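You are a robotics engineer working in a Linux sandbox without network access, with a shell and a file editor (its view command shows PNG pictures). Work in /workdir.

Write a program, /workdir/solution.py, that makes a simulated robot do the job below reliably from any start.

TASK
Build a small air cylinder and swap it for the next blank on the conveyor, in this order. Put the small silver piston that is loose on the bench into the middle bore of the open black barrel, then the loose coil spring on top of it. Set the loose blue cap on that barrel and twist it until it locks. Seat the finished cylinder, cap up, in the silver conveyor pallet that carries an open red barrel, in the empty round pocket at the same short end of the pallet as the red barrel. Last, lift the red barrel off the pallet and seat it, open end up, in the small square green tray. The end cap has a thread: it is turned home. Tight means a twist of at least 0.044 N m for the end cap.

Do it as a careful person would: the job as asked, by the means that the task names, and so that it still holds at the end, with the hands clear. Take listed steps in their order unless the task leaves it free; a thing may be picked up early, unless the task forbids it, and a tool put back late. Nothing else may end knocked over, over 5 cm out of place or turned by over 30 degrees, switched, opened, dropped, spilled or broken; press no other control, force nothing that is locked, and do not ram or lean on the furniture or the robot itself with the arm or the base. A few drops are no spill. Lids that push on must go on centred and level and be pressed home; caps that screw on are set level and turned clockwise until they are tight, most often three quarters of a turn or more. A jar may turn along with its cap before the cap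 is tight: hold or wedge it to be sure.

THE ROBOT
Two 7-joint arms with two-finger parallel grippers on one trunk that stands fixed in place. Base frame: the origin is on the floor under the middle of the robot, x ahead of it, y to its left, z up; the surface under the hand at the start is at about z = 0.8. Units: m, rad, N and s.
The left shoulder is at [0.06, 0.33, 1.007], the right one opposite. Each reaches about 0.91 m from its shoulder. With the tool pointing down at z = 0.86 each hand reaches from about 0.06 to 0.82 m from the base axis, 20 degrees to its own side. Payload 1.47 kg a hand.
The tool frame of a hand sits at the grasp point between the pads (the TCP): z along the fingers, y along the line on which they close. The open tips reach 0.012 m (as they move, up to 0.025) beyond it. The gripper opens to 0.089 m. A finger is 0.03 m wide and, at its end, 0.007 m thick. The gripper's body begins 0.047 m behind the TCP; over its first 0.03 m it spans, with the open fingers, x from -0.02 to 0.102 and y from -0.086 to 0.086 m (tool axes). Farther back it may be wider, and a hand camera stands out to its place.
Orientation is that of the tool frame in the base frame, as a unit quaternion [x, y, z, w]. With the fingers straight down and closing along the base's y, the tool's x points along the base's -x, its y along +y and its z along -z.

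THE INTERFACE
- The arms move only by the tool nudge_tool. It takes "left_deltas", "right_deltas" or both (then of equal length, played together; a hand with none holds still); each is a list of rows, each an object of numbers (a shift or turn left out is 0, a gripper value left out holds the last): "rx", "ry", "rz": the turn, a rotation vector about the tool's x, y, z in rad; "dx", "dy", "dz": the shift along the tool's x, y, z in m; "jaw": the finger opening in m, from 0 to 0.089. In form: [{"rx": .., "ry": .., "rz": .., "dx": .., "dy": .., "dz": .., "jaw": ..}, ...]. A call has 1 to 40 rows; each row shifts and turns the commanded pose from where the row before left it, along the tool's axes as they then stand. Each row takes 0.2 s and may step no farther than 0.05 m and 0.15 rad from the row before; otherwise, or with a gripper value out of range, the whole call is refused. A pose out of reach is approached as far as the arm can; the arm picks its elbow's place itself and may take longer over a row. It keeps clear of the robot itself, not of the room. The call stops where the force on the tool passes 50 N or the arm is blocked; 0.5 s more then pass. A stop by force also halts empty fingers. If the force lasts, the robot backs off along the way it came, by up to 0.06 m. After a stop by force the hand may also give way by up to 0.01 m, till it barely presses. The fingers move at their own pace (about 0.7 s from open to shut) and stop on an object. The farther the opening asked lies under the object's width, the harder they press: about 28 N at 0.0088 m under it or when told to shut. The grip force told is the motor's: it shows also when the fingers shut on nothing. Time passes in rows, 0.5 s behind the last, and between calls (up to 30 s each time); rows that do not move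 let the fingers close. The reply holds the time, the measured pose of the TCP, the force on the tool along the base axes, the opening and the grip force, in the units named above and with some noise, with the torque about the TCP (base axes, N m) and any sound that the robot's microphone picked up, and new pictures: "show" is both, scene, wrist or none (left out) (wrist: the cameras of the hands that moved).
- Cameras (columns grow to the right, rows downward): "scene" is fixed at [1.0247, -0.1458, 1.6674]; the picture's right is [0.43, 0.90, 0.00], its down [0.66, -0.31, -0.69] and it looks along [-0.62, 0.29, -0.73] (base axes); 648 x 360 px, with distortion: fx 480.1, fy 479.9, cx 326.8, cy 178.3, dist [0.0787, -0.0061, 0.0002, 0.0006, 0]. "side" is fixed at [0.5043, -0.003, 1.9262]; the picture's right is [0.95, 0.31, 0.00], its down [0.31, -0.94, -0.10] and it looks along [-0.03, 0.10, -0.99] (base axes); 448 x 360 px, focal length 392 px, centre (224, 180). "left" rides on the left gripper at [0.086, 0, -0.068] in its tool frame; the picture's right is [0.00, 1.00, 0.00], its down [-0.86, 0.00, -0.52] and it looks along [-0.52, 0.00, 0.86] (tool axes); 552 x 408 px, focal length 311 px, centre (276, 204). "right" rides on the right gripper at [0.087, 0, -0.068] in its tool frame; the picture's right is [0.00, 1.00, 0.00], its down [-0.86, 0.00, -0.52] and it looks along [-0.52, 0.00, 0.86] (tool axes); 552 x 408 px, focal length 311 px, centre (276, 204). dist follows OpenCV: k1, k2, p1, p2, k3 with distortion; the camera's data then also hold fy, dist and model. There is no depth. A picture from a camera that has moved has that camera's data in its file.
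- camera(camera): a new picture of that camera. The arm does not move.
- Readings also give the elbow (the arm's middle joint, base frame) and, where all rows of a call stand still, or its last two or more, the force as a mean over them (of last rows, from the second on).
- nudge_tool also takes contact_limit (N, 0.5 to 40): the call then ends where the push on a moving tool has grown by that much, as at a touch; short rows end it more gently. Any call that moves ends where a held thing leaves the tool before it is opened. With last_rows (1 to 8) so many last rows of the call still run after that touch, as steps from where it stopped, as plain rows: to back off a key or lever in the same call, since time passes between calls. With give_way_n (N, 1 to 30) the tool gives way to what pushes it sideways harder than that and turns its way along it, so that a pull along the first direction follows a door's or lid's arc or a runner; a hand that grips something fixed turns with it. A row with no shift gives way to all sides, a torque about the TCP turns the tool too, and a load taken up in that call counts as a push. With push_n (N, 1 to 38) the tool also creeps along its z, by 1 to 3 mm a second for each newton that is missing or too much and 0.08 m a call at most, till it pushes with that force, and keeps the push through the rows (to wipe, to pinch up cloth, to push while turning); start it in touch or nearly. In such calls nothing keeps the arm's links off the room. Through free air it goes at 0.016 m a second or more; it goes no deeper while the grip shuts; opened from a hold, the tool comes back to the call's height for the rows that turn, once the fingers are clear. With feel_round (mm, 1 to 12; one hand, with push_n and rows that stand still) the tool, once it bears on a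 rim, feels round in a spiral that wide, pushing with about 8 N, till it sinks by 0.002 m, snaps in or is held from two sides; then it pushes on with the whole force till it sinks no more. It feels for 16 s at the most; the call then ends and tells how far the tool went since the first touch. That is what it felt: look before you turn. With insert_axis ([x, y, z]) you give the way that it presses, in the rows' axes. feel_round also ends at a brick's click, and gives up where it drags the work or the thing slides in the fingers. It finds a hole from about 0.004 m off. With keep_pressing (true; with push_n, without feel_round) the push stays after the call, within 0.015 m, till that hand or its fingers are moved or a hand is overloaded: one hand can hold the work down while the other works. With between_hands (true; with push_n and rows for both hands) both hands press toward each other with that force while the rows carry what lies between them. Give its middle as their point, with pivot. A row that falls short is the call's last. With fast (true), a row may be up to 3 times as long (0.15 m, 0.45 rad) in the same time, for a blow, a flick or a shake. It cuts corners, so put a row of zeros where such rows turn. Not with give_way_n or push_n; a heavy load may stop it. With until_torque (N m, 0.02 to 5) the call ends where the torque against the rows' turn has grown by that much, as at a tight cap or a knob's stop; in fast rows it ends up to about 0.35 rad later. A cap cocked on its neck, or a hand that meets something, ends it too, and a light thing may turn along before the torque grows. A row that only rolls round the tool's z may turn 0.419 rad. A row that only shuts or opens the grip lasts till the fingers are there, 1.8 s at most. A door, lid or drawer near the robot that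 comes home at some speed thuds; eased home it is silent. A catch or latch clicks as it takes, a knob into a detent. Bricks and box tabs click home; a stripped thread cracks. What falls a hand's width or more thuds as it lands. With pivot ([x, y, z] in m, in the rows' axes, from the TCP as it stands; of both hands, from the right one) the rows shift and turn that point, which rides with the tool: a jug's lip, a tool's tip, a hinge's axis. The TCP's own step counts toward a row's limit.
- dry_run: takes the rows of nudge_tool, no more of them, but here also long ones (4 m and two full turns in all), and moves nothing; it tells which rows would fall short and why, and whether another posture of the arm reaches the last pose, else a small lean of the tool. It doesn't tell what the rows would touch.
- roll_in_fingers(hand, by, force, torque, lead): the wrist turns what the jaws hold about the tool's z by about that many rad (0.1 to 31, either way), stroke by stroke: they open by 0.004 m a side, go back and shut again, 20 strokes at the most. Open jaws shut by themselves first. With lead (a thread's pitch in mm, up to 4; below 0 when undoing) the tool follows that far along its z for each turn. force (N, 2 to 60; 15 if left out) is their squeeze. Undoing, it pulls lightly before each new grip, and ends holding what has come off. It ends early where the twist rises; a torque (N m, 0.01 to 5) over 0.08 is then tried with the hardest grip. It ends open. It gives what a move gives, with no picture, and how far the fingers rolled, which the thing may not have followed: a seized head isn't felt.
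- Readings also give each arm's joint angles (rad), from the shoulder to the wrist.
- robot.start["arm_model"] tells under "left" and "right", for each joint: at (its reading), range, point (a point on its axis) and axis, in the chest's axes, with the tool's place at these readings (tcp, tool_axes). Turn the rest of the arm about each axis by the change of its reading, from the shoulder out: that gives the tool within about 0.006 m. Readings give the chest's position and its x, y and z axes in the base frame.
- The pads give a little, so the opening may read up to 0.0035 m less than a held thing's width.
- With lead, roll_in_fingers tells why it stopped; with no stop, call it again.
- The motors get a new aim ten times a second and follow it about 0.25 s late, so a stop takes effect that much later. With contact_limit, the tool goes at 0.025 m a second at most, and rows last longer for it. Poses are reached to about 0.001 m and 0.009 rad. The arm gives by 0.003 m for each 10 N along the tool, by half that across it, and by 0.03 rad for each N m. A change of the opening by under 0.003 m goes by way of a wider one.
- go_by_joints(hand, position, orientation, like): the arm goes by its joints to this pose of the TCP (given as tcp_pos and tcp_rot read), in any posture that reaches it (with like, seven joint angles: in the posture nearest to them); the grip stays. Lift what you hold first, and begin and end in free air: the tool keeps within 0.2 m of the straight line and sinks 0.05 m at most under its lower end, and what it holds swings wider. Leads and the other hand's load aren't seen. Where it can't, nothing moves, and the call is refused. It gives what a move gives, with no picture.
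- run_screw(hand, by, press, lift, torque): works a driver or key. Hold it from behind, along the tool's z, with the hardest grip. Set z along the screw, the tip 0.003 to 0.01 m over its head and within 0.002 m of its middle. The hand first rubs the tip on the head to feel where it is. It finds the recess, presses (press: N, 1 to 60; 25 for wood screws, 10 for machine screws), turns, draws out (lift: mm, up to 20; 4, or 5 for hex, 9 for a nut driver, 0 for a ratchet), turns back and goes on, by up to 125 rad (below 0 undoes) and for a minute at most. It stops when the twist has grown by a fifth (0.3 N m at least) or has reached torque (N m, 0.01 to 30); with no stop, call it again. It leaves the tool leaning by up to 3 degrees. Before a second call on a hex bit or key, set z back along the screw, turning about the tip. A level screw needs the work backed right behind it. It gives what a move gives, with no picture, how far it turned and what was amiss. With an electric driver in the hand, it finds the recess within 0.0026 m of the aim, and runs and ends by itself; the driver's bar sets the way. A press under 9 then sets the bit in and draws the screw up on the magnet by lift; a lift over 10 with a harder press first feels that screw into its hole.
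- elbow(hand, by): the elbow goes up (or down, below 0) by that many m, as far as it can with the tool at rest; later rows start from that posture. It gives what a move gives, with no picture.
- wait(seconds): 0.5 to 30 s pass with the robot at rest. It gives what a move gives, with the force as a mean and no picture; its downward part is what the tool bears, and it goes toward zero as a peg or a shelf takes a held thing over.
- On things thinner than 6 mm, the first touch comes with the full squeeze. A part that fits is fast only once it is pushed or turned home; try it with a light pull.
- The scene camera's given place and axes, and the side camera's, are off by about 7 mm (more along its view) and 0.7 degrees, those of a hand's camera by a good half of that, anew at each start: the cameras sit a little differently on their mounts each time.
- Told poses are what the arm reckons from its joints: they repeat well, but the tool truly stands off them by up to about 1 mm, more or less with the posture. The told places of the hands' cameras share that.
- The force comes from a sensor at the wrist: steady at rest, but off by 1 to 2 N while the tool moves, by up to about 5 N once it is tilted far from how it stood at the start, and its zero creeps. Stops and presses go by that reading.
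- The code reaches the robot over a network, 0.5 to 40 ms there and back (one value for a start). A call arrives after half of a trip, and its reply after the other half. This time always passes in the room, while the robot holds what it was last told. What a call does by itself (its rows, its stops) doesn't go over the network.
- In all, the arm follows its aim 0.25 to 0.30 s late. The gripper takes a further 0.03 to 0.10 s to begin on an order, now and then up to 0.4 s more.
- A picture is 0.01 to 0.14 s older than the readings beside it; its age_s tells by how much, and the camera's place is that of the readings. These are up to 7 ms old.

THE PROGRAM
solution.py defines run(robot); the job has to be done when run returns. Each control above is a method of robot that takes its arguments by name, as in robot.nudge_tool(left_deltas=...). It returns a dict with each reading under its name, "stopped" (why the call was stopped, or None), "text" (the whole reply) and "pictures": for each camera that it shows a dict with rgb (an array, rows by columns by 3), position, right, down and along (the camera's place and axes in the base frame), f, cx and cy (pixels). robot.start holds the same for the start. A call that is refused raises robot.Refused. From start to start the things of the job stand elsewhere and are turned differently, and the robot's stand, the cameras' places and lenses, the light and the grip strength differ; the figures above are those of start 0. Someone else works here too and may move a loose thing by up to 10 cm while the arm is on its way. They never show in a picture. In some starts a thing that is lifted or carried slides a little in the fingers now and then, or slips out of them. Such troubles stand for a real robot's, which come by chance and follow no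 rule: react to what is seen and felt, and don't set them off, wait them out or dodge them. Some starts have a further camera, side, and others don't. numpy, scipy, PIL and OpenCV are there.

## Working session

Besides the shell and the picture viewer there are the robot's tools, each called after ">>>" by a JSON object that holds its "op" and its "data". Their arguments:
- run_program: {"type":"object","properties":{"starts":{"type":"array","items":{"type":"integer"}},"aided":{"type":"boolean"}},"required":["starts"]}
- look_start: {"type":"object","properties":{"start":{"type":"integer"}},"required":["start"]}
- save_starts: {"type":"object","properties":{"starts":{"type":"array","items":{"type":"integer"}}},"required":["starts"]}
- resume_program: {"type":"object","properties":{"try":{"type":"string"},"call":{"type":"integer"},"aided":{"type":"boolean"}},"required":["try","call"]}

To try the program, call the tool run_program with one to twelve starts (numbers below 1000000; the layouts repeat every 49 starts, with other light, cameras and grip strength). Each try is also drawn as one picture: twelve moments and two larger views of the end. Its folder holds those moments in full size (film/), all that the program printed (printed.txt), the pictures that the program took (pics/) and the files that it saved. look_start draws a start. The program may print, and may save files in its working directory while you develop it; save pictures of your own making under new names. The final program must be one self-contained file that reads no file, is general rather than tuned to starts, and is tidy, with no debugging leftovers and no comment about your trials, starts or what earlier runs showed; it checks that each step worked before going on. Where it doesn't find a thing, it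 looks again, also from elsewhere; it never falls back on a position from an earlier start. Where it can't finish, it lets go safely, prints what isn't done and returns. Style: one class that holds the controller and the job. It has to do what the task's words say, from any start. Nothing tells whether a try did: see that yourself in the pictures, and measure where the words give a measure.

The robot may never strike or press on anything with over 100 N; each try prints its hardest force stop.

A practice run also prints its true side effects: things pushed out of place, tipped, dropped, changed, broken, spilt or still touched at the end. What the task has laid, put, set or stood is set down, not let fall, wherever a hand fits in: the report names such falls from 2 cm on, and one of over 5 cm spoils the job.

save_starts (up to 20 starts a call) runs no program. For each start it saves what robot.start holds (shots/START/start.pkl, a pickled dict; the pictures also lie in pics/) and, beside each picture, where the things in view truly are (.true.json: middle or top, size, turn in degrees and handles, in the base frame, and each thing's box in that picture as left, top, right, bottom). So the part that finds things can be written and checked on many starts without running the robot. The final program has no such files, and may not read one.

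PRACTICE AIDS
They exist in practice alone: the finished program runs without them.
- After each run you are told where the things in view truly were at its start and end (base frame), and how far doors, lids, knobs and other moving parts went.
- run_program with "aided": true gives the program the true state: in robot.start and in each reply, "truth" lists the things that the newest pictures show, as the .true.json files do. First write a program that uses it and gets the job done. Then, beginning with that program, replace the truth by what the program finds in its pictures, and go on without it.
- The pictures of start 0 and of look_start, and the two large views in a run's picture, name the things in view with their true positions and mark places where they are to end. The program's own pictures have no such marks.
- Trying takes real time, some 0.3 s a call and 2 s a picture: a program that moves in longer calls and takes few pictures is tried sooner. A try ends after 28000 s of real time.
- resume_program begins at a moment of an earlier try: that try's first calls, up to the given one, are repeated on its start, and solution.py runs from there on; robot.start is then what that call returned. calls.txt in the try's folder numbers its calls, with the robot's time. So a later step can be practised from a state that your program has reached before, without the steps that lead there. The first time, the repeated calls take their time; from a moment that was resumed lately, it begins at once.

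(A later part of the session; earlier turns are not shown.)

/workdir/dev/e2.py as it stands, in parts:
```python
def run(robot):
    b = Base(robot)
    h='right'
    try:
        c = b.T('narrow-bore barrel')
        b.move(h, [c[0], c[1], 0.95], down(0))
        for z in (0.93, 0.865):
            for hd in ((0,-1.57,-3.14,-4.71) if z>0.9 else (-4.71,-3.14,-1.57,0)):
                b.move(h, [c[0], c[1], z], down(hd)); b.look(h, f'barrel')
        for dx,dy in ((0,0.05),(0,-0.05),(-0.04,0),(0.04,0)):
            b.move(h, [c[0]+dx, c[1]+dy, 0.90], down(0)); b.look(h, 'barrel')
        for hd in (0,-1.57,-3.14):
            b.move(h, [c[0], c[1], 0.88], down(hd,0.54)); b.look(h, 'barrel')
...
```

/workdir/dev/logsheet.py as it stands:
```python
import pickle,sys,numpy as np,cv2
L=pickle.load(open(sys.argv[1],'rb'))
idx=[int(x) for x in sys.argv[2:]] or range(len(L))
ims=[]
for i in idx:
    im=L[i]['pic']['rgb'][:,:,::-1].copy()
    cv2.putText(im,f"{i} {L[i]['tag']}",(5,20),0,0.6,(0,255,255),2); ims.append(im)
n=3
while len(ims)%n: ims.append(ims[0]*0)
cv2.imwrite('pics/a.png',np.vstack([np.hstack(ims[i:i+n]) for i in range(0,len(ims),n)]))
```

View /workdir/pics/a.png

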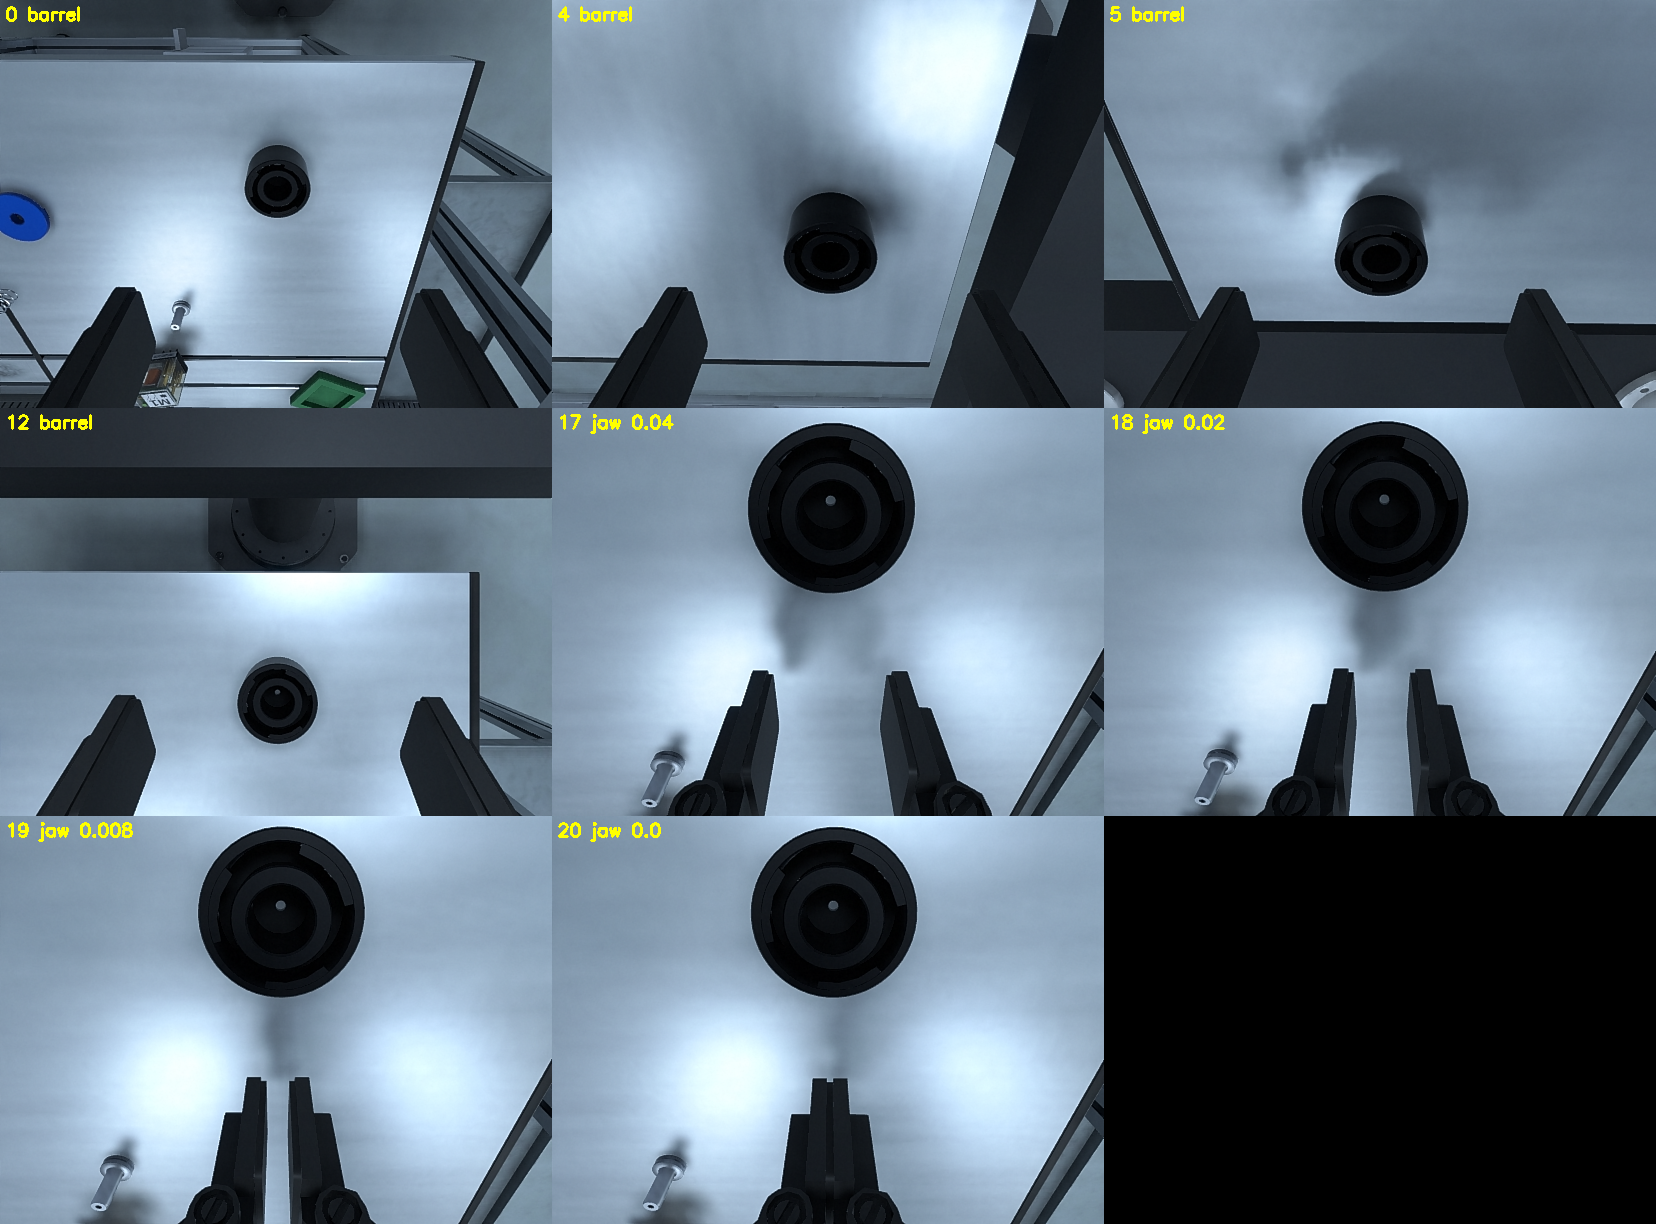

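```bash
cd /workdir; cat > dev/vis.py <<'E'
import numpy as np, cv2
from scipy.spatial.transform import Rotation as Rot
from scipy.optimize import least_squares
np.set_printoptions(precision=4,suppress=True,linewidth=200)

class View:
    def __init__(s, pic, fix=np.zeros(6)):
        s.rgb = pic['rgb']; s.f = pic['f']; s.c = np.array([pic['cx']-0.5, pic['cy']-0.5])
        s.o0 = np.array(pic['position'], float)
        s.C0 = Rot.from_matrix(np.array([pic['right'], pic['down'], pic['along']]).T).as_matrix()
        s.set(fix)
    def set(s, fix):
        s.o = s.o0 + s.C0 @ fix[:3]; s.C = s.C0 @ Rot.from_rotvec(fix[3:6]).as_matrix(); return s
    def project(s, P):
        q = (np.asarray(P) - s.o) @ s.C
        return s.c + s.f * q[..., :2] / q[..., 2:]
    def on_plane(s, uv, z):
        uv = np.asarray(uv, float)
        d = np.concatenate([(uv - s.c)/s.f, np.ones(uv.shape[:-1]+(1,))], -1) @ s.C.T
        return s.o + d * ((z - s.o[2]) / d[..., 2:])

def outline(o, r, z0, z1, n=72):
    """o: camera relative to the base centre. returns points and outward neighbours"""
    a = np.linspace(0, 2*np.pi, n, endpoint=False)
    m = np.stack([np.cos(a), np.sin(a), 0*a], 1); t = np.stack([-np.sin(a), np.cos(a), 0*a], 1)
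    facing = m @ o > r
    P = r*m; P[:, 2] = np.where(facing, z0, z1)
    d = np.hypot(*o[:2])
    if d > r*1.2 and z1-z0 > 0.006:
        for sg in (1, -1):
            b = np.arctan2(o[1], o[0]) + sg*np.arccos(r/d)
            zs = np.linspace(z0, z1, 8)[1:-1]
            mm = np.tile([np.cos(b), np.sin(b), 0], (len(zs), 1))
            P = np.vstack([P, r*mm + zs[:, None]*[0, 0, 1]]); m = np.vstack([m, mm]); t = np.vstack([t, 0*mm+[0, 0, 1]])
    return P, t, m

def normals(v, P, t, m):
    uv = v.project(P); d = v.project(P + 1e-4*t) - uv
    n = np.stack([d[:, 1], -d[:, 0]], 1); n /= np.linalg.norm(n, axis=1)[:, None] + 1e-12
    n *= np.sign(((v.project(P + 1e-4*m) - uv)*n).sum(1))[:, None]
    return uv, n

def edges(img, uv, n, reach):
    s = np.arange(-reach-1, reach+1.01, 0.25)
    q = (uv[:, None] + s[None, :, None]*n[:, None]).astype(np.float32)
    prof = cv2.remap(img, q[..., 0], q[..., 1], cv2.INTER_CUBIC, borderMode=cv2.BORDER_REPLICATE)
    g = prof[:, 8:] - prof[:, :-8]; s = s[4:-4]
    k = np.clip(g.argmax(1), 1, len(s)-2); i = np.arange(len(k))
    a, b, c = g[i, k-1], g[i, k], g[i, k+1]
    off = s[k] + 0.25*np.clip(0.5*(a-c)/np.minimum(a-2*b+c, -1e-6), -1, 1)
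    return uv + off[:, None]*n, b
E
cat > dev/cal.py <<'E'
import sys,pickle; sys.path.insert(0,'dev')
from vis import *
def meas(v,c,reach):
    img=v.rgb.astype(np.float32).mean(2)
    P,t,m=outline(v.o-c,0.02,0,0.025)
    uv,n=normals(v,P+c,t,m); q,g=edges(img,uv,n,reach)
    ok=g>0.3*np.median(g)
    return P[ok],q[ok],n[ok]
def bundle(V,c,fix,free_fix=True,reach=(14,6,3,2)):
    x=np.r_[c,fix,0.]
    for rc in reach:
        M=[meas(v.set(x[3:9]),x[:3],rc) for v in V]
        def res(x):
            r=[((q-v.set(x[3:9]).project(P+x[:3]))*n).sum(1)-x[9] for v,(P,q,n) in zip(V,M)]
            pri=(x[3:9]-fix)/np.array([.004]*3+[.007]*3)*(0.5 if free_fix else 1e4)
            return np.r_[np.concatenate(r),pri]
        o=least_squares(res,x,loss='soft_l1',f_scale=0.5,x_scale=[.001]*9+[1]); x=o.x
    return x,np.std(o.fun)
if __name__=='__main__':
  for f in sys.argv[1:]:
    L=pickle.load(open(f,'rb'))
    c=np.array(L[0]['truth'][('narrow-bore barrel',False)]['centre']);c[2]=0.8
    for sel in (range(15),range(8),[0,2,5,7],[4,5,6,7],[0,1,2,5,6,7],[0,2,5,7,8,9]):
        V=[View(L[i]['pic']) for i in sel]
        x,s=bundle(V,c,np.zeros(6)); print(list(sel),(x[:3]-c)*1000,x[3:9]*1000,x[9:],round(s,3))
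        if len(V)==15:
            X=x
    for i in range(21):
        v=View(L[i]['pic']); y,s=bundle([v],X[:3],X[3:9],False,(4,2)); print(i,(y[:3]-X[:3])*1000,y[9:],round(s,3))
E
python3 dev/cal.py runs/005_start0/log.pkl runs/005_start12/log.pkl
```

```text
[0, 1, 2, 3, 4, 5, 6, 7, 8, 9, 10, 11, 12, 13, 14] [-0.0425  0.0002  0.1882] [ 0.3418  1.742  -1.8404  2.3666 -2.435   4.5816] [-0.6785] 0.437
[0, 1, 2, 3, 4, 5, 6, 7] [-0.0158 -0.0923 -0.877 ] [-0.4813  0.495  -2.4049 -1.7231  2.2013  1.038 ] [-0.3779] 0.421
[0, 2, 5, 7] [  0.0701  -0.008  -14.7135] [-0.4646 -6.6687  9.7113 -1.4215  1.7046  3.311 ] [-0.3907] 0.24
[4, 5, 6, 7] [-0.0932 -0.1429 -5.4552] [-0.1214 -2.7111 -4.8823 -3.9903 -0.7196 -3.3434] [1.3427] 0.411
[0, 1, 2, 5, 6, 7] [-0.0102 -0.0157 -5.8626] [-0.2234 -2.3424  2.0589 -2.7518  0.6891  2.0616] [-0.4222] 0.325
[0, 2, 5, 7, 8, 9] [ 0.0606  0.0189 -6.9053] [-0.0539 -1.8493  4.4827  2.9476 -0.815   6.0306] [-0.729] 0.261
0 [ 0.662  -0.2005 -1.1888] [-0.3418] 0.216
1 [ 0.0871  6.5311 14.008 ] [-2.1895] 0.301
2 [-4.2876 -0.1039 -9.621 ] [1.0944] 0.124
3 [ 0.1677  2.0861 -4.6331] [0.2437] 0.256
4 [-0.2289  2.2965 -4.2483] [0.5811] 0.418
5 [-5.0993 -0.1724 -7.1803] [1.8915] 0.13
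6 [-0.151  -1.9117 -2.5299] [0.1143] 0.268
7 [ 5.4206  0.1925 -7.4581] [1.9764] 0.128
8 [  6.0188  -3.4718 -10.5293] [1.8042] 0.139
9 [  7.3319   4.4893 -13.0604] [2.] 0.0
10 [  9.7187   0.0485 -12.064 ] [1.7348] 0.13
11 [-7.1034  0.3234 23.9659] [-0.9972] 1.048
12 [-5.0635 -0.0136 22.6663] [-1.3226] 0.978
13 [ 0.0168  6.3857 26.2458] [-2.1441] 0.755
14 [ 2.0873  0.3401 11.9797] [6.7277] 1.291
15 [ 0.5935 -0.1522 -2.8941] [1.9516] 0.092
16 [ 0.6598 -0.0634 -3.4001] [2.0538] 0.004
17 [ 1.1066  0.1122 -3.9866] [2.] 0.0
18 [ 0.9073  0.0329 -2.9549] [1.8143] 0.058
19 [ 0.8928 -0.1354 -3.9931] [2.] 0.0
20 [ 0.7405 -0.2631 -2.5849] [1.7235] 0.092
[0, 1, 2, 3, 4, 5, 6, 7, 8, 9, 10, 11, 12, 13, 14] [ 0.004   0.3969 -0.2508] [-0.0578 -5.3962  4.3136  9.0182 -6.6291 -4.8127] [-0.4015] 0.42
[0, 1, 2, 3, 4, 5, 6, 7] [  0.0539   0.363  -11.8388] [ -0.3    -11.9553  13.6717   5.581   -5.4635  -5.7263] [-0.3074] 0.352
[0, 2, 5, 7] [0.0971 0.3122 6.2611] [ 0.1123 -2.7813 -1.7562  4.0093 -7.7962 -3.8449] [-0.2839] 0.226
[4, 5, 6, 7] [-0.098   0.3785  0.049 ] [-0.6049 -7.5716 -1.771  -1.2114 -3.255  -2.3591] [1.411] 0.326
[0, 1, 2, 5, 6, 7] [0.09   0.2977 1.9382] [ 0.2629 -4.7548  1.9614  5.6836 -8.6798 -4.0655] [-0.3074] 0.265
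[0, 2, 5, 7, 8, 9] [0.1001 0.3289 7.7229] [ 0.3694 -1.7543 -2.585   5.4848 -9.361  -1.3587] [-0.3838] 0.234
0 [ 1.9646 -0.0798 -4.0388] [0.4271] 0.196
1 [0.2655 3.0644 6.2961] [-1.4391] 0.036
2 [-3.7581 -0.2054 -8.3331] [1.1761] 0.126
3 [ 0.2341  1.5971 -3.1724] [0.2864] 0.142
4 [-0.3803  2.6482 -3.1715] [0.9218] 0.242
5 [-5.2493 -0.1    -6.7565] [2.0129] 0.019
6 [ 0.0014 -0.6732 -0.8525] [-0.1223] 0.237
7 [ 3.6485 -0.0632 -4.6995] [1.5253] 0.159
8 [ 5.7416 -3.2076 -9.3589] [1.9902] 0.043
9 [ 5.7222  3.4868 -9.9483] [2.0697] 0.099
10 [  9.2933   0.1516 -10.1476] [1.8846] 0.096
11 [-1.8011  0.0447  5.9201] [3.1778] 1.09
12 [  8.048   -0.3194 -27.1828] [10.6389] 0.853
13 [ -0.0205  -5.1847 -18.3882] [10.2854] 1.257
14 [11.9169  0.664  40.7104] [-3.8325] 1.042
15 [ 19.3924   0.9261 -90.6682] [35.4682] 0.418
16 [ 1.6795  0.4984 -4.0705] [-4.6617] 0.392
17 [ 10.0133   0.5264 -51.8247] [15.2411] 1.409
18 [ 0.6062  0.1229 -5.6121] [-1.9828] 1.193
19 [-3.0437 -0.131  18.2496] [-32.7325] 1.006
20 [  46.167     1.517  -239.0387] [58.7769] 0.766
```

```bash
cd /workdir; cat > dev/cal2.py <<'E'
import sys,pickle; sys.path.insert(0,'dev')
from vis import *
def meas(v,c,reach,r,h0,h):
    img=v.rgb.astype(np.float32).mean(2)
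    P,t,m=outline(v.o-c,0.02,0,0.025)
    uv,n=normals(v,P+c,t,m); q,g=edges(img,uv,n,reach)
    ok=g>0.3*np.median(g)
    return P[ok],q[ok],n[ok]
for f in sys.argv[1:]:
    L=pickle.load(open(f,'rb'))
    c=np.array(L[0]['truth'][('narrow-bore barrel',False)]['centre']);c[2]=0.8
    V=[View(L[i]['pic']) for i in range(15)]
    x=np.r_[c,np.zeros(6),0,0,0,0,0]
    for rc in (14,6,3,3):
        M=[meas(v.set(x[3:9]),x[:3],rc,0,0,0) for v in V]
        def res(x,split=False):
            r=[]
            for v,(P,q,n) in zip(V,M):
                v.f=311.2*(1+x[13])
                Q=P.copy(); w=P[:,2:]/0.025
                Q[:,:2]*=1+(x[10]*(1-w)+x[11]*w)/0.02; Q[:,2]*=1+x[12]/0.025
                r.append(((q-v.set(x[3:9]).project(Q+x[:3]))*n).sum(1)-x[9])
            return r if split else np.concatenate(r)
        o=least_squares(res,x,loss='soft_l1',f_scale=0.5,x_scale=[.001]*9+[1]+[.001]*4); x=o.x
    print((x[:3]-c)*1000,x[3:9]*1000,x[9],x[10:]*1000,np.std(o.fun))
    for i,(r,(P,q,n)) in enumerate(zip(res(x,True),M)):
        A=np.c_[n,np.ones(len(n))]; s=np.linalg.lstsq(A,r,rcond=None)[0]
        print(i,s.round(2),np.std(r-A@s).round(3), end=' | ' if i%3<2 else '\n')
E
python3 dev/cal2.py runs/005_start0/log.pkl runs/005_start12/log.pkl
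```

```text
[-0.0554  0.0023  0.5553] [ 0.3445  1.677  -3.5048  2.3108 -2.4249  4.6281] -0.7628902927727511 [ 0.0987  0.1325 -0.6649 10.5831] 0.5065119918819552
0 [-0.33  0.21  0.03] 0.301 | 1 [ 0.09  0.05 -0.1 ] 0.467 | 2 [ 0.15 -0.17  0.07] 0.14
3 [-0.21 -0.03  0.02] 0.271 | 4 [ 0.48 -1.21 -0.17] 0.313 | 5 [ 0.22 -0.03  0.01] 0.116
6 [-0.29  0.2  -0.11] 0.424 | 7 [0.46 0.25 0.05] 0.132 | 8 [ 0.07  0.28 -0.02] 0.125
9 [0.28 0.08 0.07] 0.132 | 10 [ 0.26 -0.22 -0.08] 0.114 | 11 [-0.12 -0.   -0.01] 0.44
12 [-0.34  0.17 -0.09] 0.513 | 13 [-0.17 -0.26 -0.08] 0.556 | 14 [-0.6   0.88 -0.19] 0.575
[-0.0159  0.3908  0.1113] [-0.0913 -5.4352  1.181   8.7633 -6.3522 -4.7517] -1.2171894150449036 [ 0.5299  0.511  -0.387  18.7692] 0.473109145583765
0 [-0.18 -0.06 -0.  ] 0.32 | 1 [ 0.44  0.15 -0.12] 0.462 | 2 [ 0.26 -0.59  0.03] 0.132
3 [-0.25  0.11 -0.01] 0.37 | 4 [ 0.71  0.28 -0.01] 0.237 | 5 [ 0.14 -0.19 -0.07] 0.123
6 [-0.04  0.03 -0.05] 0.402 | 7 [-0.13  0.03  0.02] 0.125 | 8 [0.19 0.14 0.07] 0.127
9 [-0.   -0.43 -0.01] 0.151 | 10 [0.19 0.25 0.01] 0.126 | 11 [-0.09  0.06 -0.1 ] 0.361
12 [-0.66 -0.1  -0.03] 0.472 | 13 [-0.12 -0.11  0.05] 0.549 | 14 [-0.71  0.86 -0.12] 0.582
```

```bash
cd /workdir; cat > dev/t.py <<'E'
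import sys,pickle; sys.path.insert(0,'dev')
from cal import *
L=pickle.load(open('runs/005_start0/log.pkl','rb'))
c=np.array([0.367,-0.074,0.8]); fix=np.array([ 0.3418,  1.742,  -1.8404,  2.3666, -2.435,   4.5816])/1000
for i in (2,6,12):
    v=View(L[i]['pic'],fix)
    P,q,n=meas(v,c,3)
    print(i,(((q-v.project(P+c))*n).sum(1)).round(1))
    uv=v.project(P+c)
    img=v.rgb.astype(np.float32).mean(2)
    for k in (0,18,36,54):
        s=np.arange(-4,5); p=(uv[k]+s[:,None]*n[k]).astype(np.float32)
        print(cv2.remap(img,p[None,:,0],p[None,:,1],cv2.INTER_LINEAR).round())
E
python3 dev/t.py
```

```text
2 [-0.8 -0.6 -0.8 -0.6 -0.8 -0.8 -0.7 -0.7 -0.6 -0.5 -0.4 -0.7 -0.5 -0.7 -0.6 -0.4 -0.7 -0.7 -0.7 -0.7 -0.5 -0.7 -0.6 -0.7 -0.6 -0.7 -0.6 -0.5 -0.4 -0.7 -0.5 -0.8 -0.7 -0.7 -0.5 -0.6 -0.6 -0.5 -0.6
 -0.6 -0.5 -0.7 -0.4 -0.4 -0.5 -0.4 -0.4 -0.4 -0.4 -0.5 -0.3 -0.3 -0.5  0.2  0.2 -0.5 -0.7 -0.6 -0.8 -0.5 -0.7 -0.  -0.  -0.3 -0.5 -0.4 -0.4]
[[ 39.  39.  39.  56.  84.  96. 105. 119. 135.]]
[[ 39.  53.  57. 102. 189. 227. 227. 227. 227.]]
[[ 43.  40.  40.  84. 171. 214. 210. 207. 208.]]
[[ 44.  46.  48.  56.  76. 100. 112. 118. 124.]]
6 [-1.1 -1.  -1.1 -1.2 -1.  -1.  -1.1 -1.1 -1.1 -1.2 -1.4 -1.6 -1.5 -1.6 -1.4 -1.6 -1.4 -1.4 -1.4 -1.5 -1.3 -1.2 -1.3 -1.2 -1.1 -0.8 -0.8 -0.8 -0.6 -0.5 -0.3 -0.4 -0.1  0.2 -0.1 -0.1 -0.1 -0.2 -0.3
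 -0.2 -0.1 -0.3 -0.4 -0.5 -0.4 -0.3 -0.4 -0.3 -0.3 -0.3 -0.6 -0.2 -0.2 -0.4 -0.5 -0.6 -0.6 -0.6 -0.7 -0.8 -0.7 -0.7 -0.7 -0.8 -0.9 -0.9 -0.9 -0.9 -1.  -1.  -3.  -1.4 -0.5 -1.3 -2.3 -1.2]
[[11.  9. 19. 53. 85. 93. 93. 94. 96.]]
[[17. 17. 32. 69. 94. 93. 93. 95. 99.]]
[[12. 11. 10. 20. 53. 82. 87. 88. 89.]]
[[ 11.  11.   8.  33.  82. 100. 100.  99.  99.]]
12 [-0.5 -0.4 -0.6 -0.6 -0.7 -0.5 -0.8 -0.8 -0.8 -0.8 -0.7 -0.7 -0.9 -0.8 -1.  -0.9 -1.  -0.8 -0.8 -0.9 -1.  -0.9 -0.9 -0.9 -1.  -1.3 -2.2 -2.5 -3.  -0.5 -0.4 -0.5 -0.6 -0.5 -0.4 -0.5 -0.7 -0.5 -0.4
 -0.5 -0.3 -0.3 -0.3 -0.3 -3.  -2.5 -1.9 -1.1 -0.3 -0.3 -0.2 -0.1 -0.3 -0.1 -0.2 -0.  -0.1 -0.1 -0.1 -0.2 -0.2 -0.3 -0.2 -0.2 -0.2 -0.2 -0.2 -0.5 -0.3 -0.4 -0.3 -0.4 -0.6 -0.6 -0.5 -0.3 -0.4 -0.2
 -1.1 -1.1 -0.9 -0.9 -1.  -0.9]
[[ 22.  25.  22.  49. 111. 140. 138. 138. 140.]]
[[ 26.  24.  25.  68. 125. 136. 134. 135. 136.]]
[[ 72.  72.  67.  84. 139. 143. 140. 143. 145.]]
[[ 25.  25.  23.  32.  84. 132. 130. 128. 130.]]
```

```bash
cd /workdir; cat > dev/t.py <<'E'
import sys,pickle; sys.path.insert(0,'dev')
from vis import *
L=pickle.load(open('runs/004_start0/log.pkl','rb'))
fix=np.array([ 0.3418,  1.742,  -1.8404,  2.3666, -2.435,   4.5816])/1000
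def crop(i,c,rings,w=36,g=1):
    v=View(L[i]['pic'],fix); c=np.array(c); u=v.project(c+[0,0,0.01]).round().astype(int); k=400/(2*w)
    im=v.rgb[u[1]-w:u[1]+w,u[0]-w:u[0]+w,::-1]; im=((im/255.)**g*255).astype(np.uint8)
    im=cv2.resize(im,(400,400),interpolation=cv2.INTER_CUBIC)
    a=np.linspace(0,2*np.pi,40)
    for r,z in rings:
        for p in (v.project(c+np.stack([r*np.cos(a),r*np.sin(a),0*a+z],1)/1000)-u+w+0.5)*k:
            cv2.circle(im,(int(p[0]),int(p[1])),1,(0,0,255),-1)
    return im
pr=[(8,0),(8,4),(4,4),(4,22),(1.5,22)]
sr=[(7,0.4),(7,15.6)]
cr=[(20,8),(20,5),(4.7,8)]
br=[(20,25),(20,0),(12,24),(8.5,24)]
ims=[crop(1,[.444,-.192,.8],pr),crop(2,[.444,-.192,.8],pr),crop(4,[.277,-.046,.8],sr),crop(5,[.277,-.046,.8],sr),
crop(7,[.319,-.2,.8],cr,60,.6),crop(8,[.319,-.2,.8],cr,60,.6),crop(10,[.367,-.074,.8],br,65,.4),crop(11,[.367,-.074,.8],br,60,.4)]
cv2.imwrite('pics/z.png',np.vstack([np.hstack(ims[:4]),np.hstack(ims[4:])]))
E
python3 dev/t.py
```

```text
(no output)
```

View /workdir/pics/z.png

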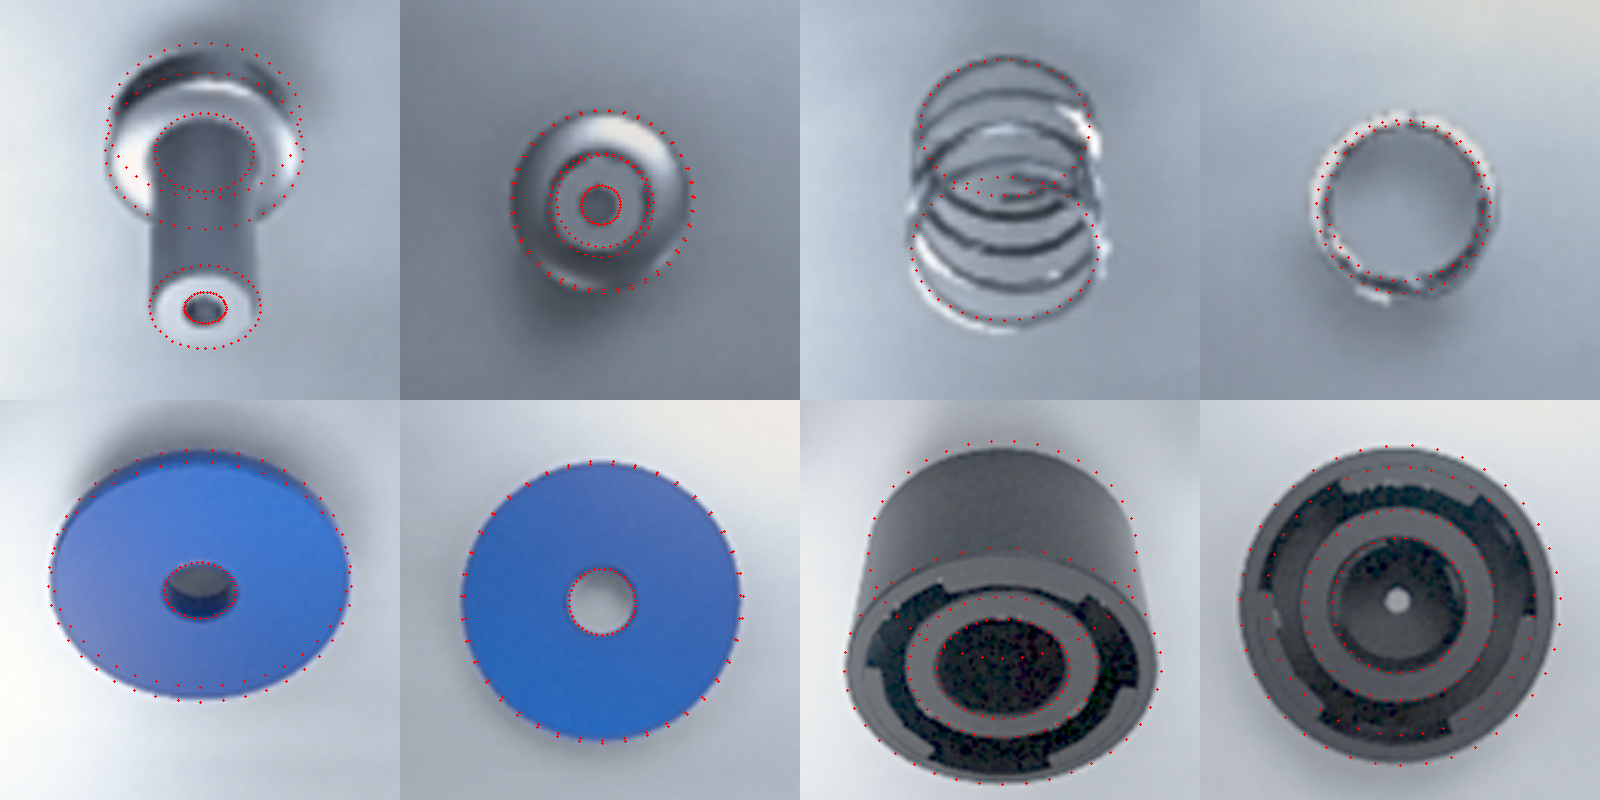

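```bash
cd /workdir; cat > dev/base.py <<'E'
import numpy as np, cv2, pickle
from scipy.spatial.transform import Rotation as Rot

def down(heading, tilt=0.0):
    return (Rot.from_euler('z', heading) * Rot.from_euler('y', tilt)).as_matrix() @ np.diag([-1., 1., -1.])
def tip(w):
    y=0.0355-(0.0889-w)/2
    return 0.012+np.sqrt(0.055**2-y*y)-0.042
class Base:
    def __init__(s, robot):
        s.robot = robot; s.r = robot.start; s.log = []; s.out=open('say.txt','w')
        s.truth = {}
        s.note(robot.start); s.cmd={h:s.pose(h) for h in ('left','right')}
    def say(s,*a):
        print(*a,file=s.out,flush=True)
    def st(s,h,tag):
        r=s.r; s.say(tag, r['time_s'], r[h+'_tcp_pos'], r[h+'_tcp_rot'], 'F',r[h+'_ft_force'], 'M',r[h+'_moment'], r[h+'_opening'], r[h+'_grasp_force'], (r['stopped'] or '')[:70], [l for l in r['text'].split('\n') if not l.startswith(('left','right','time','chest','stopped'))] or '')
    def note(s, r):
        if 'left_tcp_pos' in r or 'right_tcp_pos' in r:
            s.r = {**s.r, **r}
        for t in r.get('truth', []) or []:
            s.truth[(t['name'], 'top' in t)] = t
        return r
    def pose(s, h):
        return np.array(s.r[h+'_tcp_pos']), Rot.from_quat(s.r[h+'_tcp_rot']).as_matrix()
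    def rows(s, p0, R0, p1, R1, step=0.04, turn=0.14, jaw=None):
        rv = Rot.from_matrix(R0.T @ R1).as_rotvec()
        n = max(1, int(np.ceil(max(np.linalg.norm(p1-p0)/step, np.linalg.norm(rv)/turn))))
        out = []
        for i in range(n):
            R = R0 @ Rot.from_rotvec(rv*i/n).as_matrix()
            d = R.T @ (p1-p0)/n
            row = dict(zip(('dx','dy','dz','rx','ry','rz'), map(float, (*d, *(rv/n)))))
            if jaw is not None: row['jaw'] = jaw
            out.append(row)
        return out
    def nudge(s, h, rows, **kw):
        return s.note(s.robot.nudge_tool(**{h+'_deltas': rows}, **kw))
    def move(s, h, p, R=None, step=0.04, turn=0.14, jaw=None, hold=0, tag='move', **kw):
        p0, R0 = s.cmd[h]
        R = R0 if R is None else R
        p=np.array(p,float)
        rows = s.rows(p0, R0, p, R, step, turn, jaw=jaw) + [{'dx': 0.0}]*hold
        s.cmd[h]=(p,R)
        for i in range(0, len(rows), 40):
            r = s.nudge(h, rows[i:i+40], **kw)
            if r['stopped'] or 'push_n' in kw:
                s.cmd[h]=s.pose(h); break
        if tag: s.st(h,tag)
        return r
    def settle(s,h,p,tol=0.00025,n=6):
        p=np.array(p,float)
        s.move(h,p,hold=2,step=0.01,tag=None)
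        for i in range(n):
            e=p-s.pose(h)[0]
            if np.hypot(*e[:2])<tol: break
            s.move(h,s.cmd[h][0]+0.7*e,hold=2,tag=None)
        s.say('settle',i,np.round((s.pose(h)[0]-p)*1000,1))
    def jaw(s,h,w):
        s.nudge(h,[{'jaw':float(w)}]+[{'dx':0.0}]*3); s.st(h,f'jaw {w}')
    def look(s, h, tag=''):
        r = s.note(s.robot.camera(camera=h))
        pic = r['pictures'][h]
        s.log.append(dict(tag=tag, hand=h, pic=pic, r={k: v for k, v in s.r.items() if k not in ('pictures','arm_model')}, truth=dict(s.truth)))
        return pic
    def T(s, name, top=False):
        t = s.truth[(name, top)]
        return np.array(t.get('centre', t.get('top')))
    def tell(s,*names):
        for n in names:
            t=s.truth[(n,False)]; s.say('   TRUE',n,t['centre'],t['yaw'],t['tilt'])
    def save(s, name='log.pkl'):
        pickle.dump(s.log, open(name, 'wb'))
E
cat > dev/e3.py <<'E'
def run(robot):
    b = Base(robot); h='right'; Z=np.array([0,0,1.])
    try:
        B = np.array([0.367,-0.074,0.8]); X=np.array([1.,0,0])
        for name,w,top,grip,off,squeeze in (('small piston',0.008,0.022,0.007,0.008,0.003),('coil spring',0.015,0.016,0.006,0.0,0.0125)):
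            c=b.T(name); c[2]=0.8
            b.move(h,c+0.1*Z+off*X,down(0),jaw=w+0.012)
            z=top-grip+tip(w)
            b.settle(h,c+off*X+(z+0.012)*Z); b.look(h,'pre')
            b.move(h,b.cmd[h][0]-0.012*Z,step=0.004,contact_limit=3)
            b.jaw(h,squeeze); b.look(h,'grip')
            b.move(h,b.cmd[h][0]+0.04*Z,hold=2); b.look(h,'lifted'); b.tell(name)
            b.move(h,B+off*X+(z+0.04)*Z)
            for dy in (0.002,0.001,0.0):
                b.settle(h,B+off*X+(z+0.027)*Z+[0,dy,0]); b.look(h,'hover'); b.tell(name,'narrow-bore barrel')
                b.move(h,b.cmd[h][0]-0.022*Z,step=0.001,contact_limit=2,tag=f'insert {dy} depth0={0.8+z:.4f}')
                b.look(h,'in'); b.tell(name,'narrow-bore barrel')
                if dy: b.move(h,B+off*X+(z+0.03)*Z,step=0.01)
            b.move(h,b.cmd[h][0]+0.0005*Z)
            b.jaw(h,w+0.008)
            b.move(h,b.cmd[h][0]+0.03*Z,hold=2); b.look(h,'left'); 
            b.move(h,B+0.06*Z+0.07*X,hold=2); b.look(h,'top'); b.tell(name,'narrow-bore barrel')
            b.move(h,B+0.1*Z)
        c=b.T('end cap'); c[2]=0.8
        b.move(h,c+0.1*Z,down(0),jaw=0.05)
        b.settle(h,c+(0.0058+tip(0.04))*Z)
        b.jaw(h,0.03); b.look(h,'cap')
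        b.move(h,b.cmd[h][0]+0.04*Z,hold=2); b.look(h,'lifted'); b.tell('end cap')
        b.move(h,B+(0.0458+tip(0.04))*Z)
        b.settle(h,B+(0.033+tip(0.04))*Z); b.look(h,'hover')
        b.move(h,b.cmd[h][0]-0.012*Z,step=0.001,contact_limit=3,tag=f'cap on; seated={0.8258+tip(0.04):.4f}'); b.look(h,'on'); b.tell('end cap','narrow-bore barrel','coil spring','small piston')
    finally:
        b.save()
E
cat dev/base.py dev/e3.py > solution.py
```

```text
(no output)
```

>>> {"op": "run_program", "data": {"starts": [0], "aided": true}}

```text
start 0: the program ran to its end; ended at 129 s after 117 calls; force stops 0; side effects: cap spare is still touched; picture: runs/006_start0/film.png
truly, at the start (base frame, m): small piston middle [0.444, -0.192, 0.811], turned 26.0 degrees; barrel black top [0.367, -0.074, 0.802], turned -153.0 degrees; coil spring middle [0.277, -0.046, 0.808], turned -3.0 degrees; narrow-bore barrel middle [0.367, -0.074, 0.812], turned -116.0 degrees; pallet 07 front left pocket top [0.711, 0.274, 0.965], turned -90.0 degrees; wide-bore barrel middle [0.711, 0.208, 0.977], turned -80.0 degrees; green sample tray top [0.518, -0.033, 0.804], turned 141.0 degrees; end cap middle [0.319, -0.2, 0.804], turned -90.0 degrees; relay module middle [0.489, -0.125, 0.821], turned -78.0 degrees; green sample tray middle [0.518, -0.033, 0.805], turned 141.0 degrees
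truly, at the end (base frame, m): small piston middle [0.425, -0.251, 0.811], turned 32.0 degrees; barrel black top [0.367, -0.074, 0.802], turned -153.0 degrees; coil spring middle [0.366, -0.074, 0.81], turned -2.0 degrees; narrow-bore barrel middle [0.367, -0.074, 0.812], turned -116.0 degrees; pallet 07 front left pocket top [0.711, 0.274, 0.965], turned -90.0 degrees; wide-bore barrel middle [0.711, 0.208, 0.977], turned -80.0 degrees; green sample tray top [0.518, -0.033, 0.804], turned 141.0 degrees; end cap middle [0.367, -0.074, 0.829], turned -90.0 degrees; relay module middle [0.489, -0.125, 0.821], turned -78.0 degrees; green sample tray middle [0.518, -0.033, 0.805], turned 141.0 degrees; left data plug middle [0.714, 0.011, 0.856], turned -90.0 degrees; right data plug front screw middle [0.703, -0.345, 0.864], turned to 0.0 degrees (shut 0.0, open 720.0)
truly, parts that move: belt start button slides from 0 (shut) to 3 (open) mm: -0 at the start, -0 to -0 on the way, -0 at the end; right data plug front screw turns from 0 (shut) to 720 (open) degrees: 0 at the start, 0 to 0 on the way, 0 at the end; main switch turns from 0 (shut) to 90 (open) degrees: 90 at the start, 90 to 90 on the way, 90 at the end; left data plug front screw turns from 0 (shut) to 720 (open) degrees: 0 at the start, 0 to 0 on the way, 0 at the end; belt stop button slides from 0 (shut) to 3 (open) mm: -0 at the start, -0 to -0 on the way, -0 at the end; circuit breaker turns from 0 (shut) to 50 (open) degrees: 50 at the start, 50 to 50 on the way, 50 at the end; breaker box door turns from 0 (shut) to 100 (open) degrees: 0 at the start, 0 to 0 on the way, 0 at the end
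```

```bash
cd /workdir; grep -v "^move" runs/006_start0/say.txt | cut -c1-210; python3 dev/logsheet.py runs/006_start0/log.pkl 0 12 13 14 15 16 21 22 23
```

```text
settle 5 [-0.4 -0.3  0.4]
jaw 0.003 14.4 [0.4527, -0.1924, 0.8396] [-0.001, 1.0, 0.002, 0.001] F [-0.2, 0.0, -0.1] M [-0.01, -0.03, 0.0] 0.0033 0.0  
   TRUE small piston [0.425, -0.251, 0.811] 32.0 0
settle 5 [ 0.5 -0.8  0.1]
   TRUE small piston [0.425, -0.251, 0.811] 32.0 0
   TRUE narrow-bore barrel [0.367, -0.074, 0.812] -116.0 0
insert 0.002 depth0=0.8398 30.1 [0.3758, -0.0725, 0.8498] [-0.001, 1.0, 0.002, 0.001] F [0.0, -0.1, 0.0] M [0.02, -0.02, 0.0] 0.0027 0.0 stopped in row 19 (right hand): the force on the tool changed by as mu 
   TRUE small piston [0.425, -0.251, 0.811] 32.0 0
   TRUE narrow-bore barrel [0.367, -0.074, 0.812] -116.0 0
settle 5 [ 0.4 -1.1  0.1]
   TRUE small piston [0.425, -0.251, 0.811] 32.0 0
   TRUE narrow-bore barrel [0.367, -0.074, 0.812] -116.0 0
insert 0.001 depth0=0.8398 44.0 [0.3757, -0.0736, 0.8497] [-0.001, 1.0, 0.002, 0.001] F [-0.1, -0.2, 0.3] M [0.0, 0.02, -0.01] 0.0033 0.1 stopped in row 19 (right hand): the force on the tool changed by as mu 
   TRUE small piston [0.425, -0.251, 0.811] 32.0 0
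   TRUE narrow-bore barrel [0.367, -0.073, 0.812] -116.0 0
settle 5 [ 0.2  0.8 -0.5]
   TRUE small piston [0.425, -0.251, 0.811] 32.0 0
   TRUE narrow-bore barrel [0.367, -0.073, 0.812] -116.0 0
insert 0.0 depth0=0.8398 57.9 [0.3754, -0.0732, 0.8495] [-0.001, 1.0, 0.002, 0.001] F [0.1, 0.3, 0.1] M [-0.06, -0.01, 0.0] 0.0033 0.1 stopped in row 20 (right hand): the force on the tool changed by as mu 
   TRUE small piston [0.425, -0.251, 0.811] 32.0 0
   TRUE narrow-bore barrel [0.367, -0.073, 0.812] -116.0 0
jaw 0.016 60.3 [0.3755, -0.0733, 0.85] [-0.001, 1.0, 0.001, 0.0] F [0.5, 0.5, 0.6] M [-0.04, 0.08, 0.0] 0.0159 0.1  
   TRUE small piston [0.425, -0.251, 0.811] 32.0 0
   TRUE narrow-bore barrel [0.367, -0.074, 0.812] -116.0 0
settle 0 [-0.2 -0.1  0.8]
jaw 0.0125 70.5 [0.277, -0.0458, 0.8355] [0.0, 1.0, -0.003, -0.002] F [-0.1, -0.2, -0.2] M [0.02, -0.01, 0.0] 0.0153 7.4  
   TRUE coil spring [0.277, -0.046, 0.848] -3.0 0
settle 3 [-0.1 -0.2  0.3]
   TRUE coil spring [0.367, -0.072, 0.835] -3.0 0
   TRUE narrow-bore barrel [0.367, -0.074, 0.812] -116.0 0
insert 0.002 depth0=0.8350 79.9 [0.367, -0.0724, 0.8583] [0.0, 1.0, -0.003, -0.002] F [0.3, -0.2, 0.5] M [0.03, 0.04, 0.0] 0.0153 7.7 stopped in row 6 (right hand): the force on the tool changed by as muc 
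   TRUE coil spring [0.367, -0.072, 0.831] -3.0 0
   TRUE narrow-bore barrel [0.367, -0.074, 0.812] -116.0 0
settle 5 [-0.5  0.3  0.4]
   TRUE coil spring [0.367, -0.073, 0.835] -3.0 0
   TRUE narrow-bore barrel [0.367, -0.074, 0.812] -116.0 0
insert 0.001 depth0=0.8350 90.8 [0.367, -0.0726, 0.8585] [0.0, 1.0, -0.004, -0.002] F [-0.1, -0.1, 0.3] M [0.03, -0.01, 0.0] 0.0153 7.5 stopped in row 6 (right hand): the force on the tool changed by as muc 
   TRUE coil spring [0.367, -0.073, 0.831] -3.0 0
   TRUE narrow-bore barrel [0.367, -0.074, 0.812] -116.0 0
settle 5 [-0.6  0.6  0. ]
   TRUE coil spring [0.367, -0.073, 0.835] -3.0 0
   TRUE narrow-bore barrel [0.367, -0.074, 0.812] -116.0 0
insert 0.0 depth0=0.8350 101.5 [0.3664, -0.0732, 0.8585] [0.0, 1.0, -0.004, -0.002] F [0.2, -0.1, 0.2] M [0.02, 0.03, -0.01] 0.0153 7.9 stopped in row 6 (right hand): the force on the tool changed by as muc 
   TRUE coil spring [0.367, -0.073, 0.831] -3.0 0
   TRUE narrow-bore barrel [0.367, -0.074, 0.812] -116.0 0
jaw 0.023 103.9 [0.3665, -0.0731, 0.8585] [0.0, 1.0, -0.003, -0.002] F [-0.1, 0.0, -0.2] M [0.0, -0.01, -0.01] 0.0228 0.0  
   TRUE coil spring [0.366, -0.074, 0.81] -2.0 0
   TRUE narrow-bore barrel [0.367, -0.074, 0.812] -116.0 0
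settle 1 [ 0.   0.2 -0.5]
jaw 0.03 114.6 [0.319, -0.1998, 0.8292] [0.001, 1.0, 0.001, 0.001] F [0.3, -0.2, 0.0] M [0.04, 0.06, 0.0] 0.0399 24.8  
   TRUE end cap [0.319, -0.2, 0.844] -90.0 0
settle 5 [-0.1 -0.1 -0.3]
cap on; seated=0.8497 129.1 [0.367, -0.074, 0.8537] [0.001, 1.0, 0.0, 0.001] F [0.5, -0.2, 0.6] M [0.04, 0.07, 0.0] 0.0399 24.6 stopped in row 5 (right hand): the force on the tool changed by as muc 
   TRUE end cap [0.367, -0.074, 0.829] -90.0 0
   TRUE narrow-bore barrel [0.367, -0.074, 0.812] -116.0 0
   TRUE coil spring [0.366, -0.074, 0.81] -2.0 0
   TRUE small piston [0.425, -0.251, 0.811] 32.0 0
```

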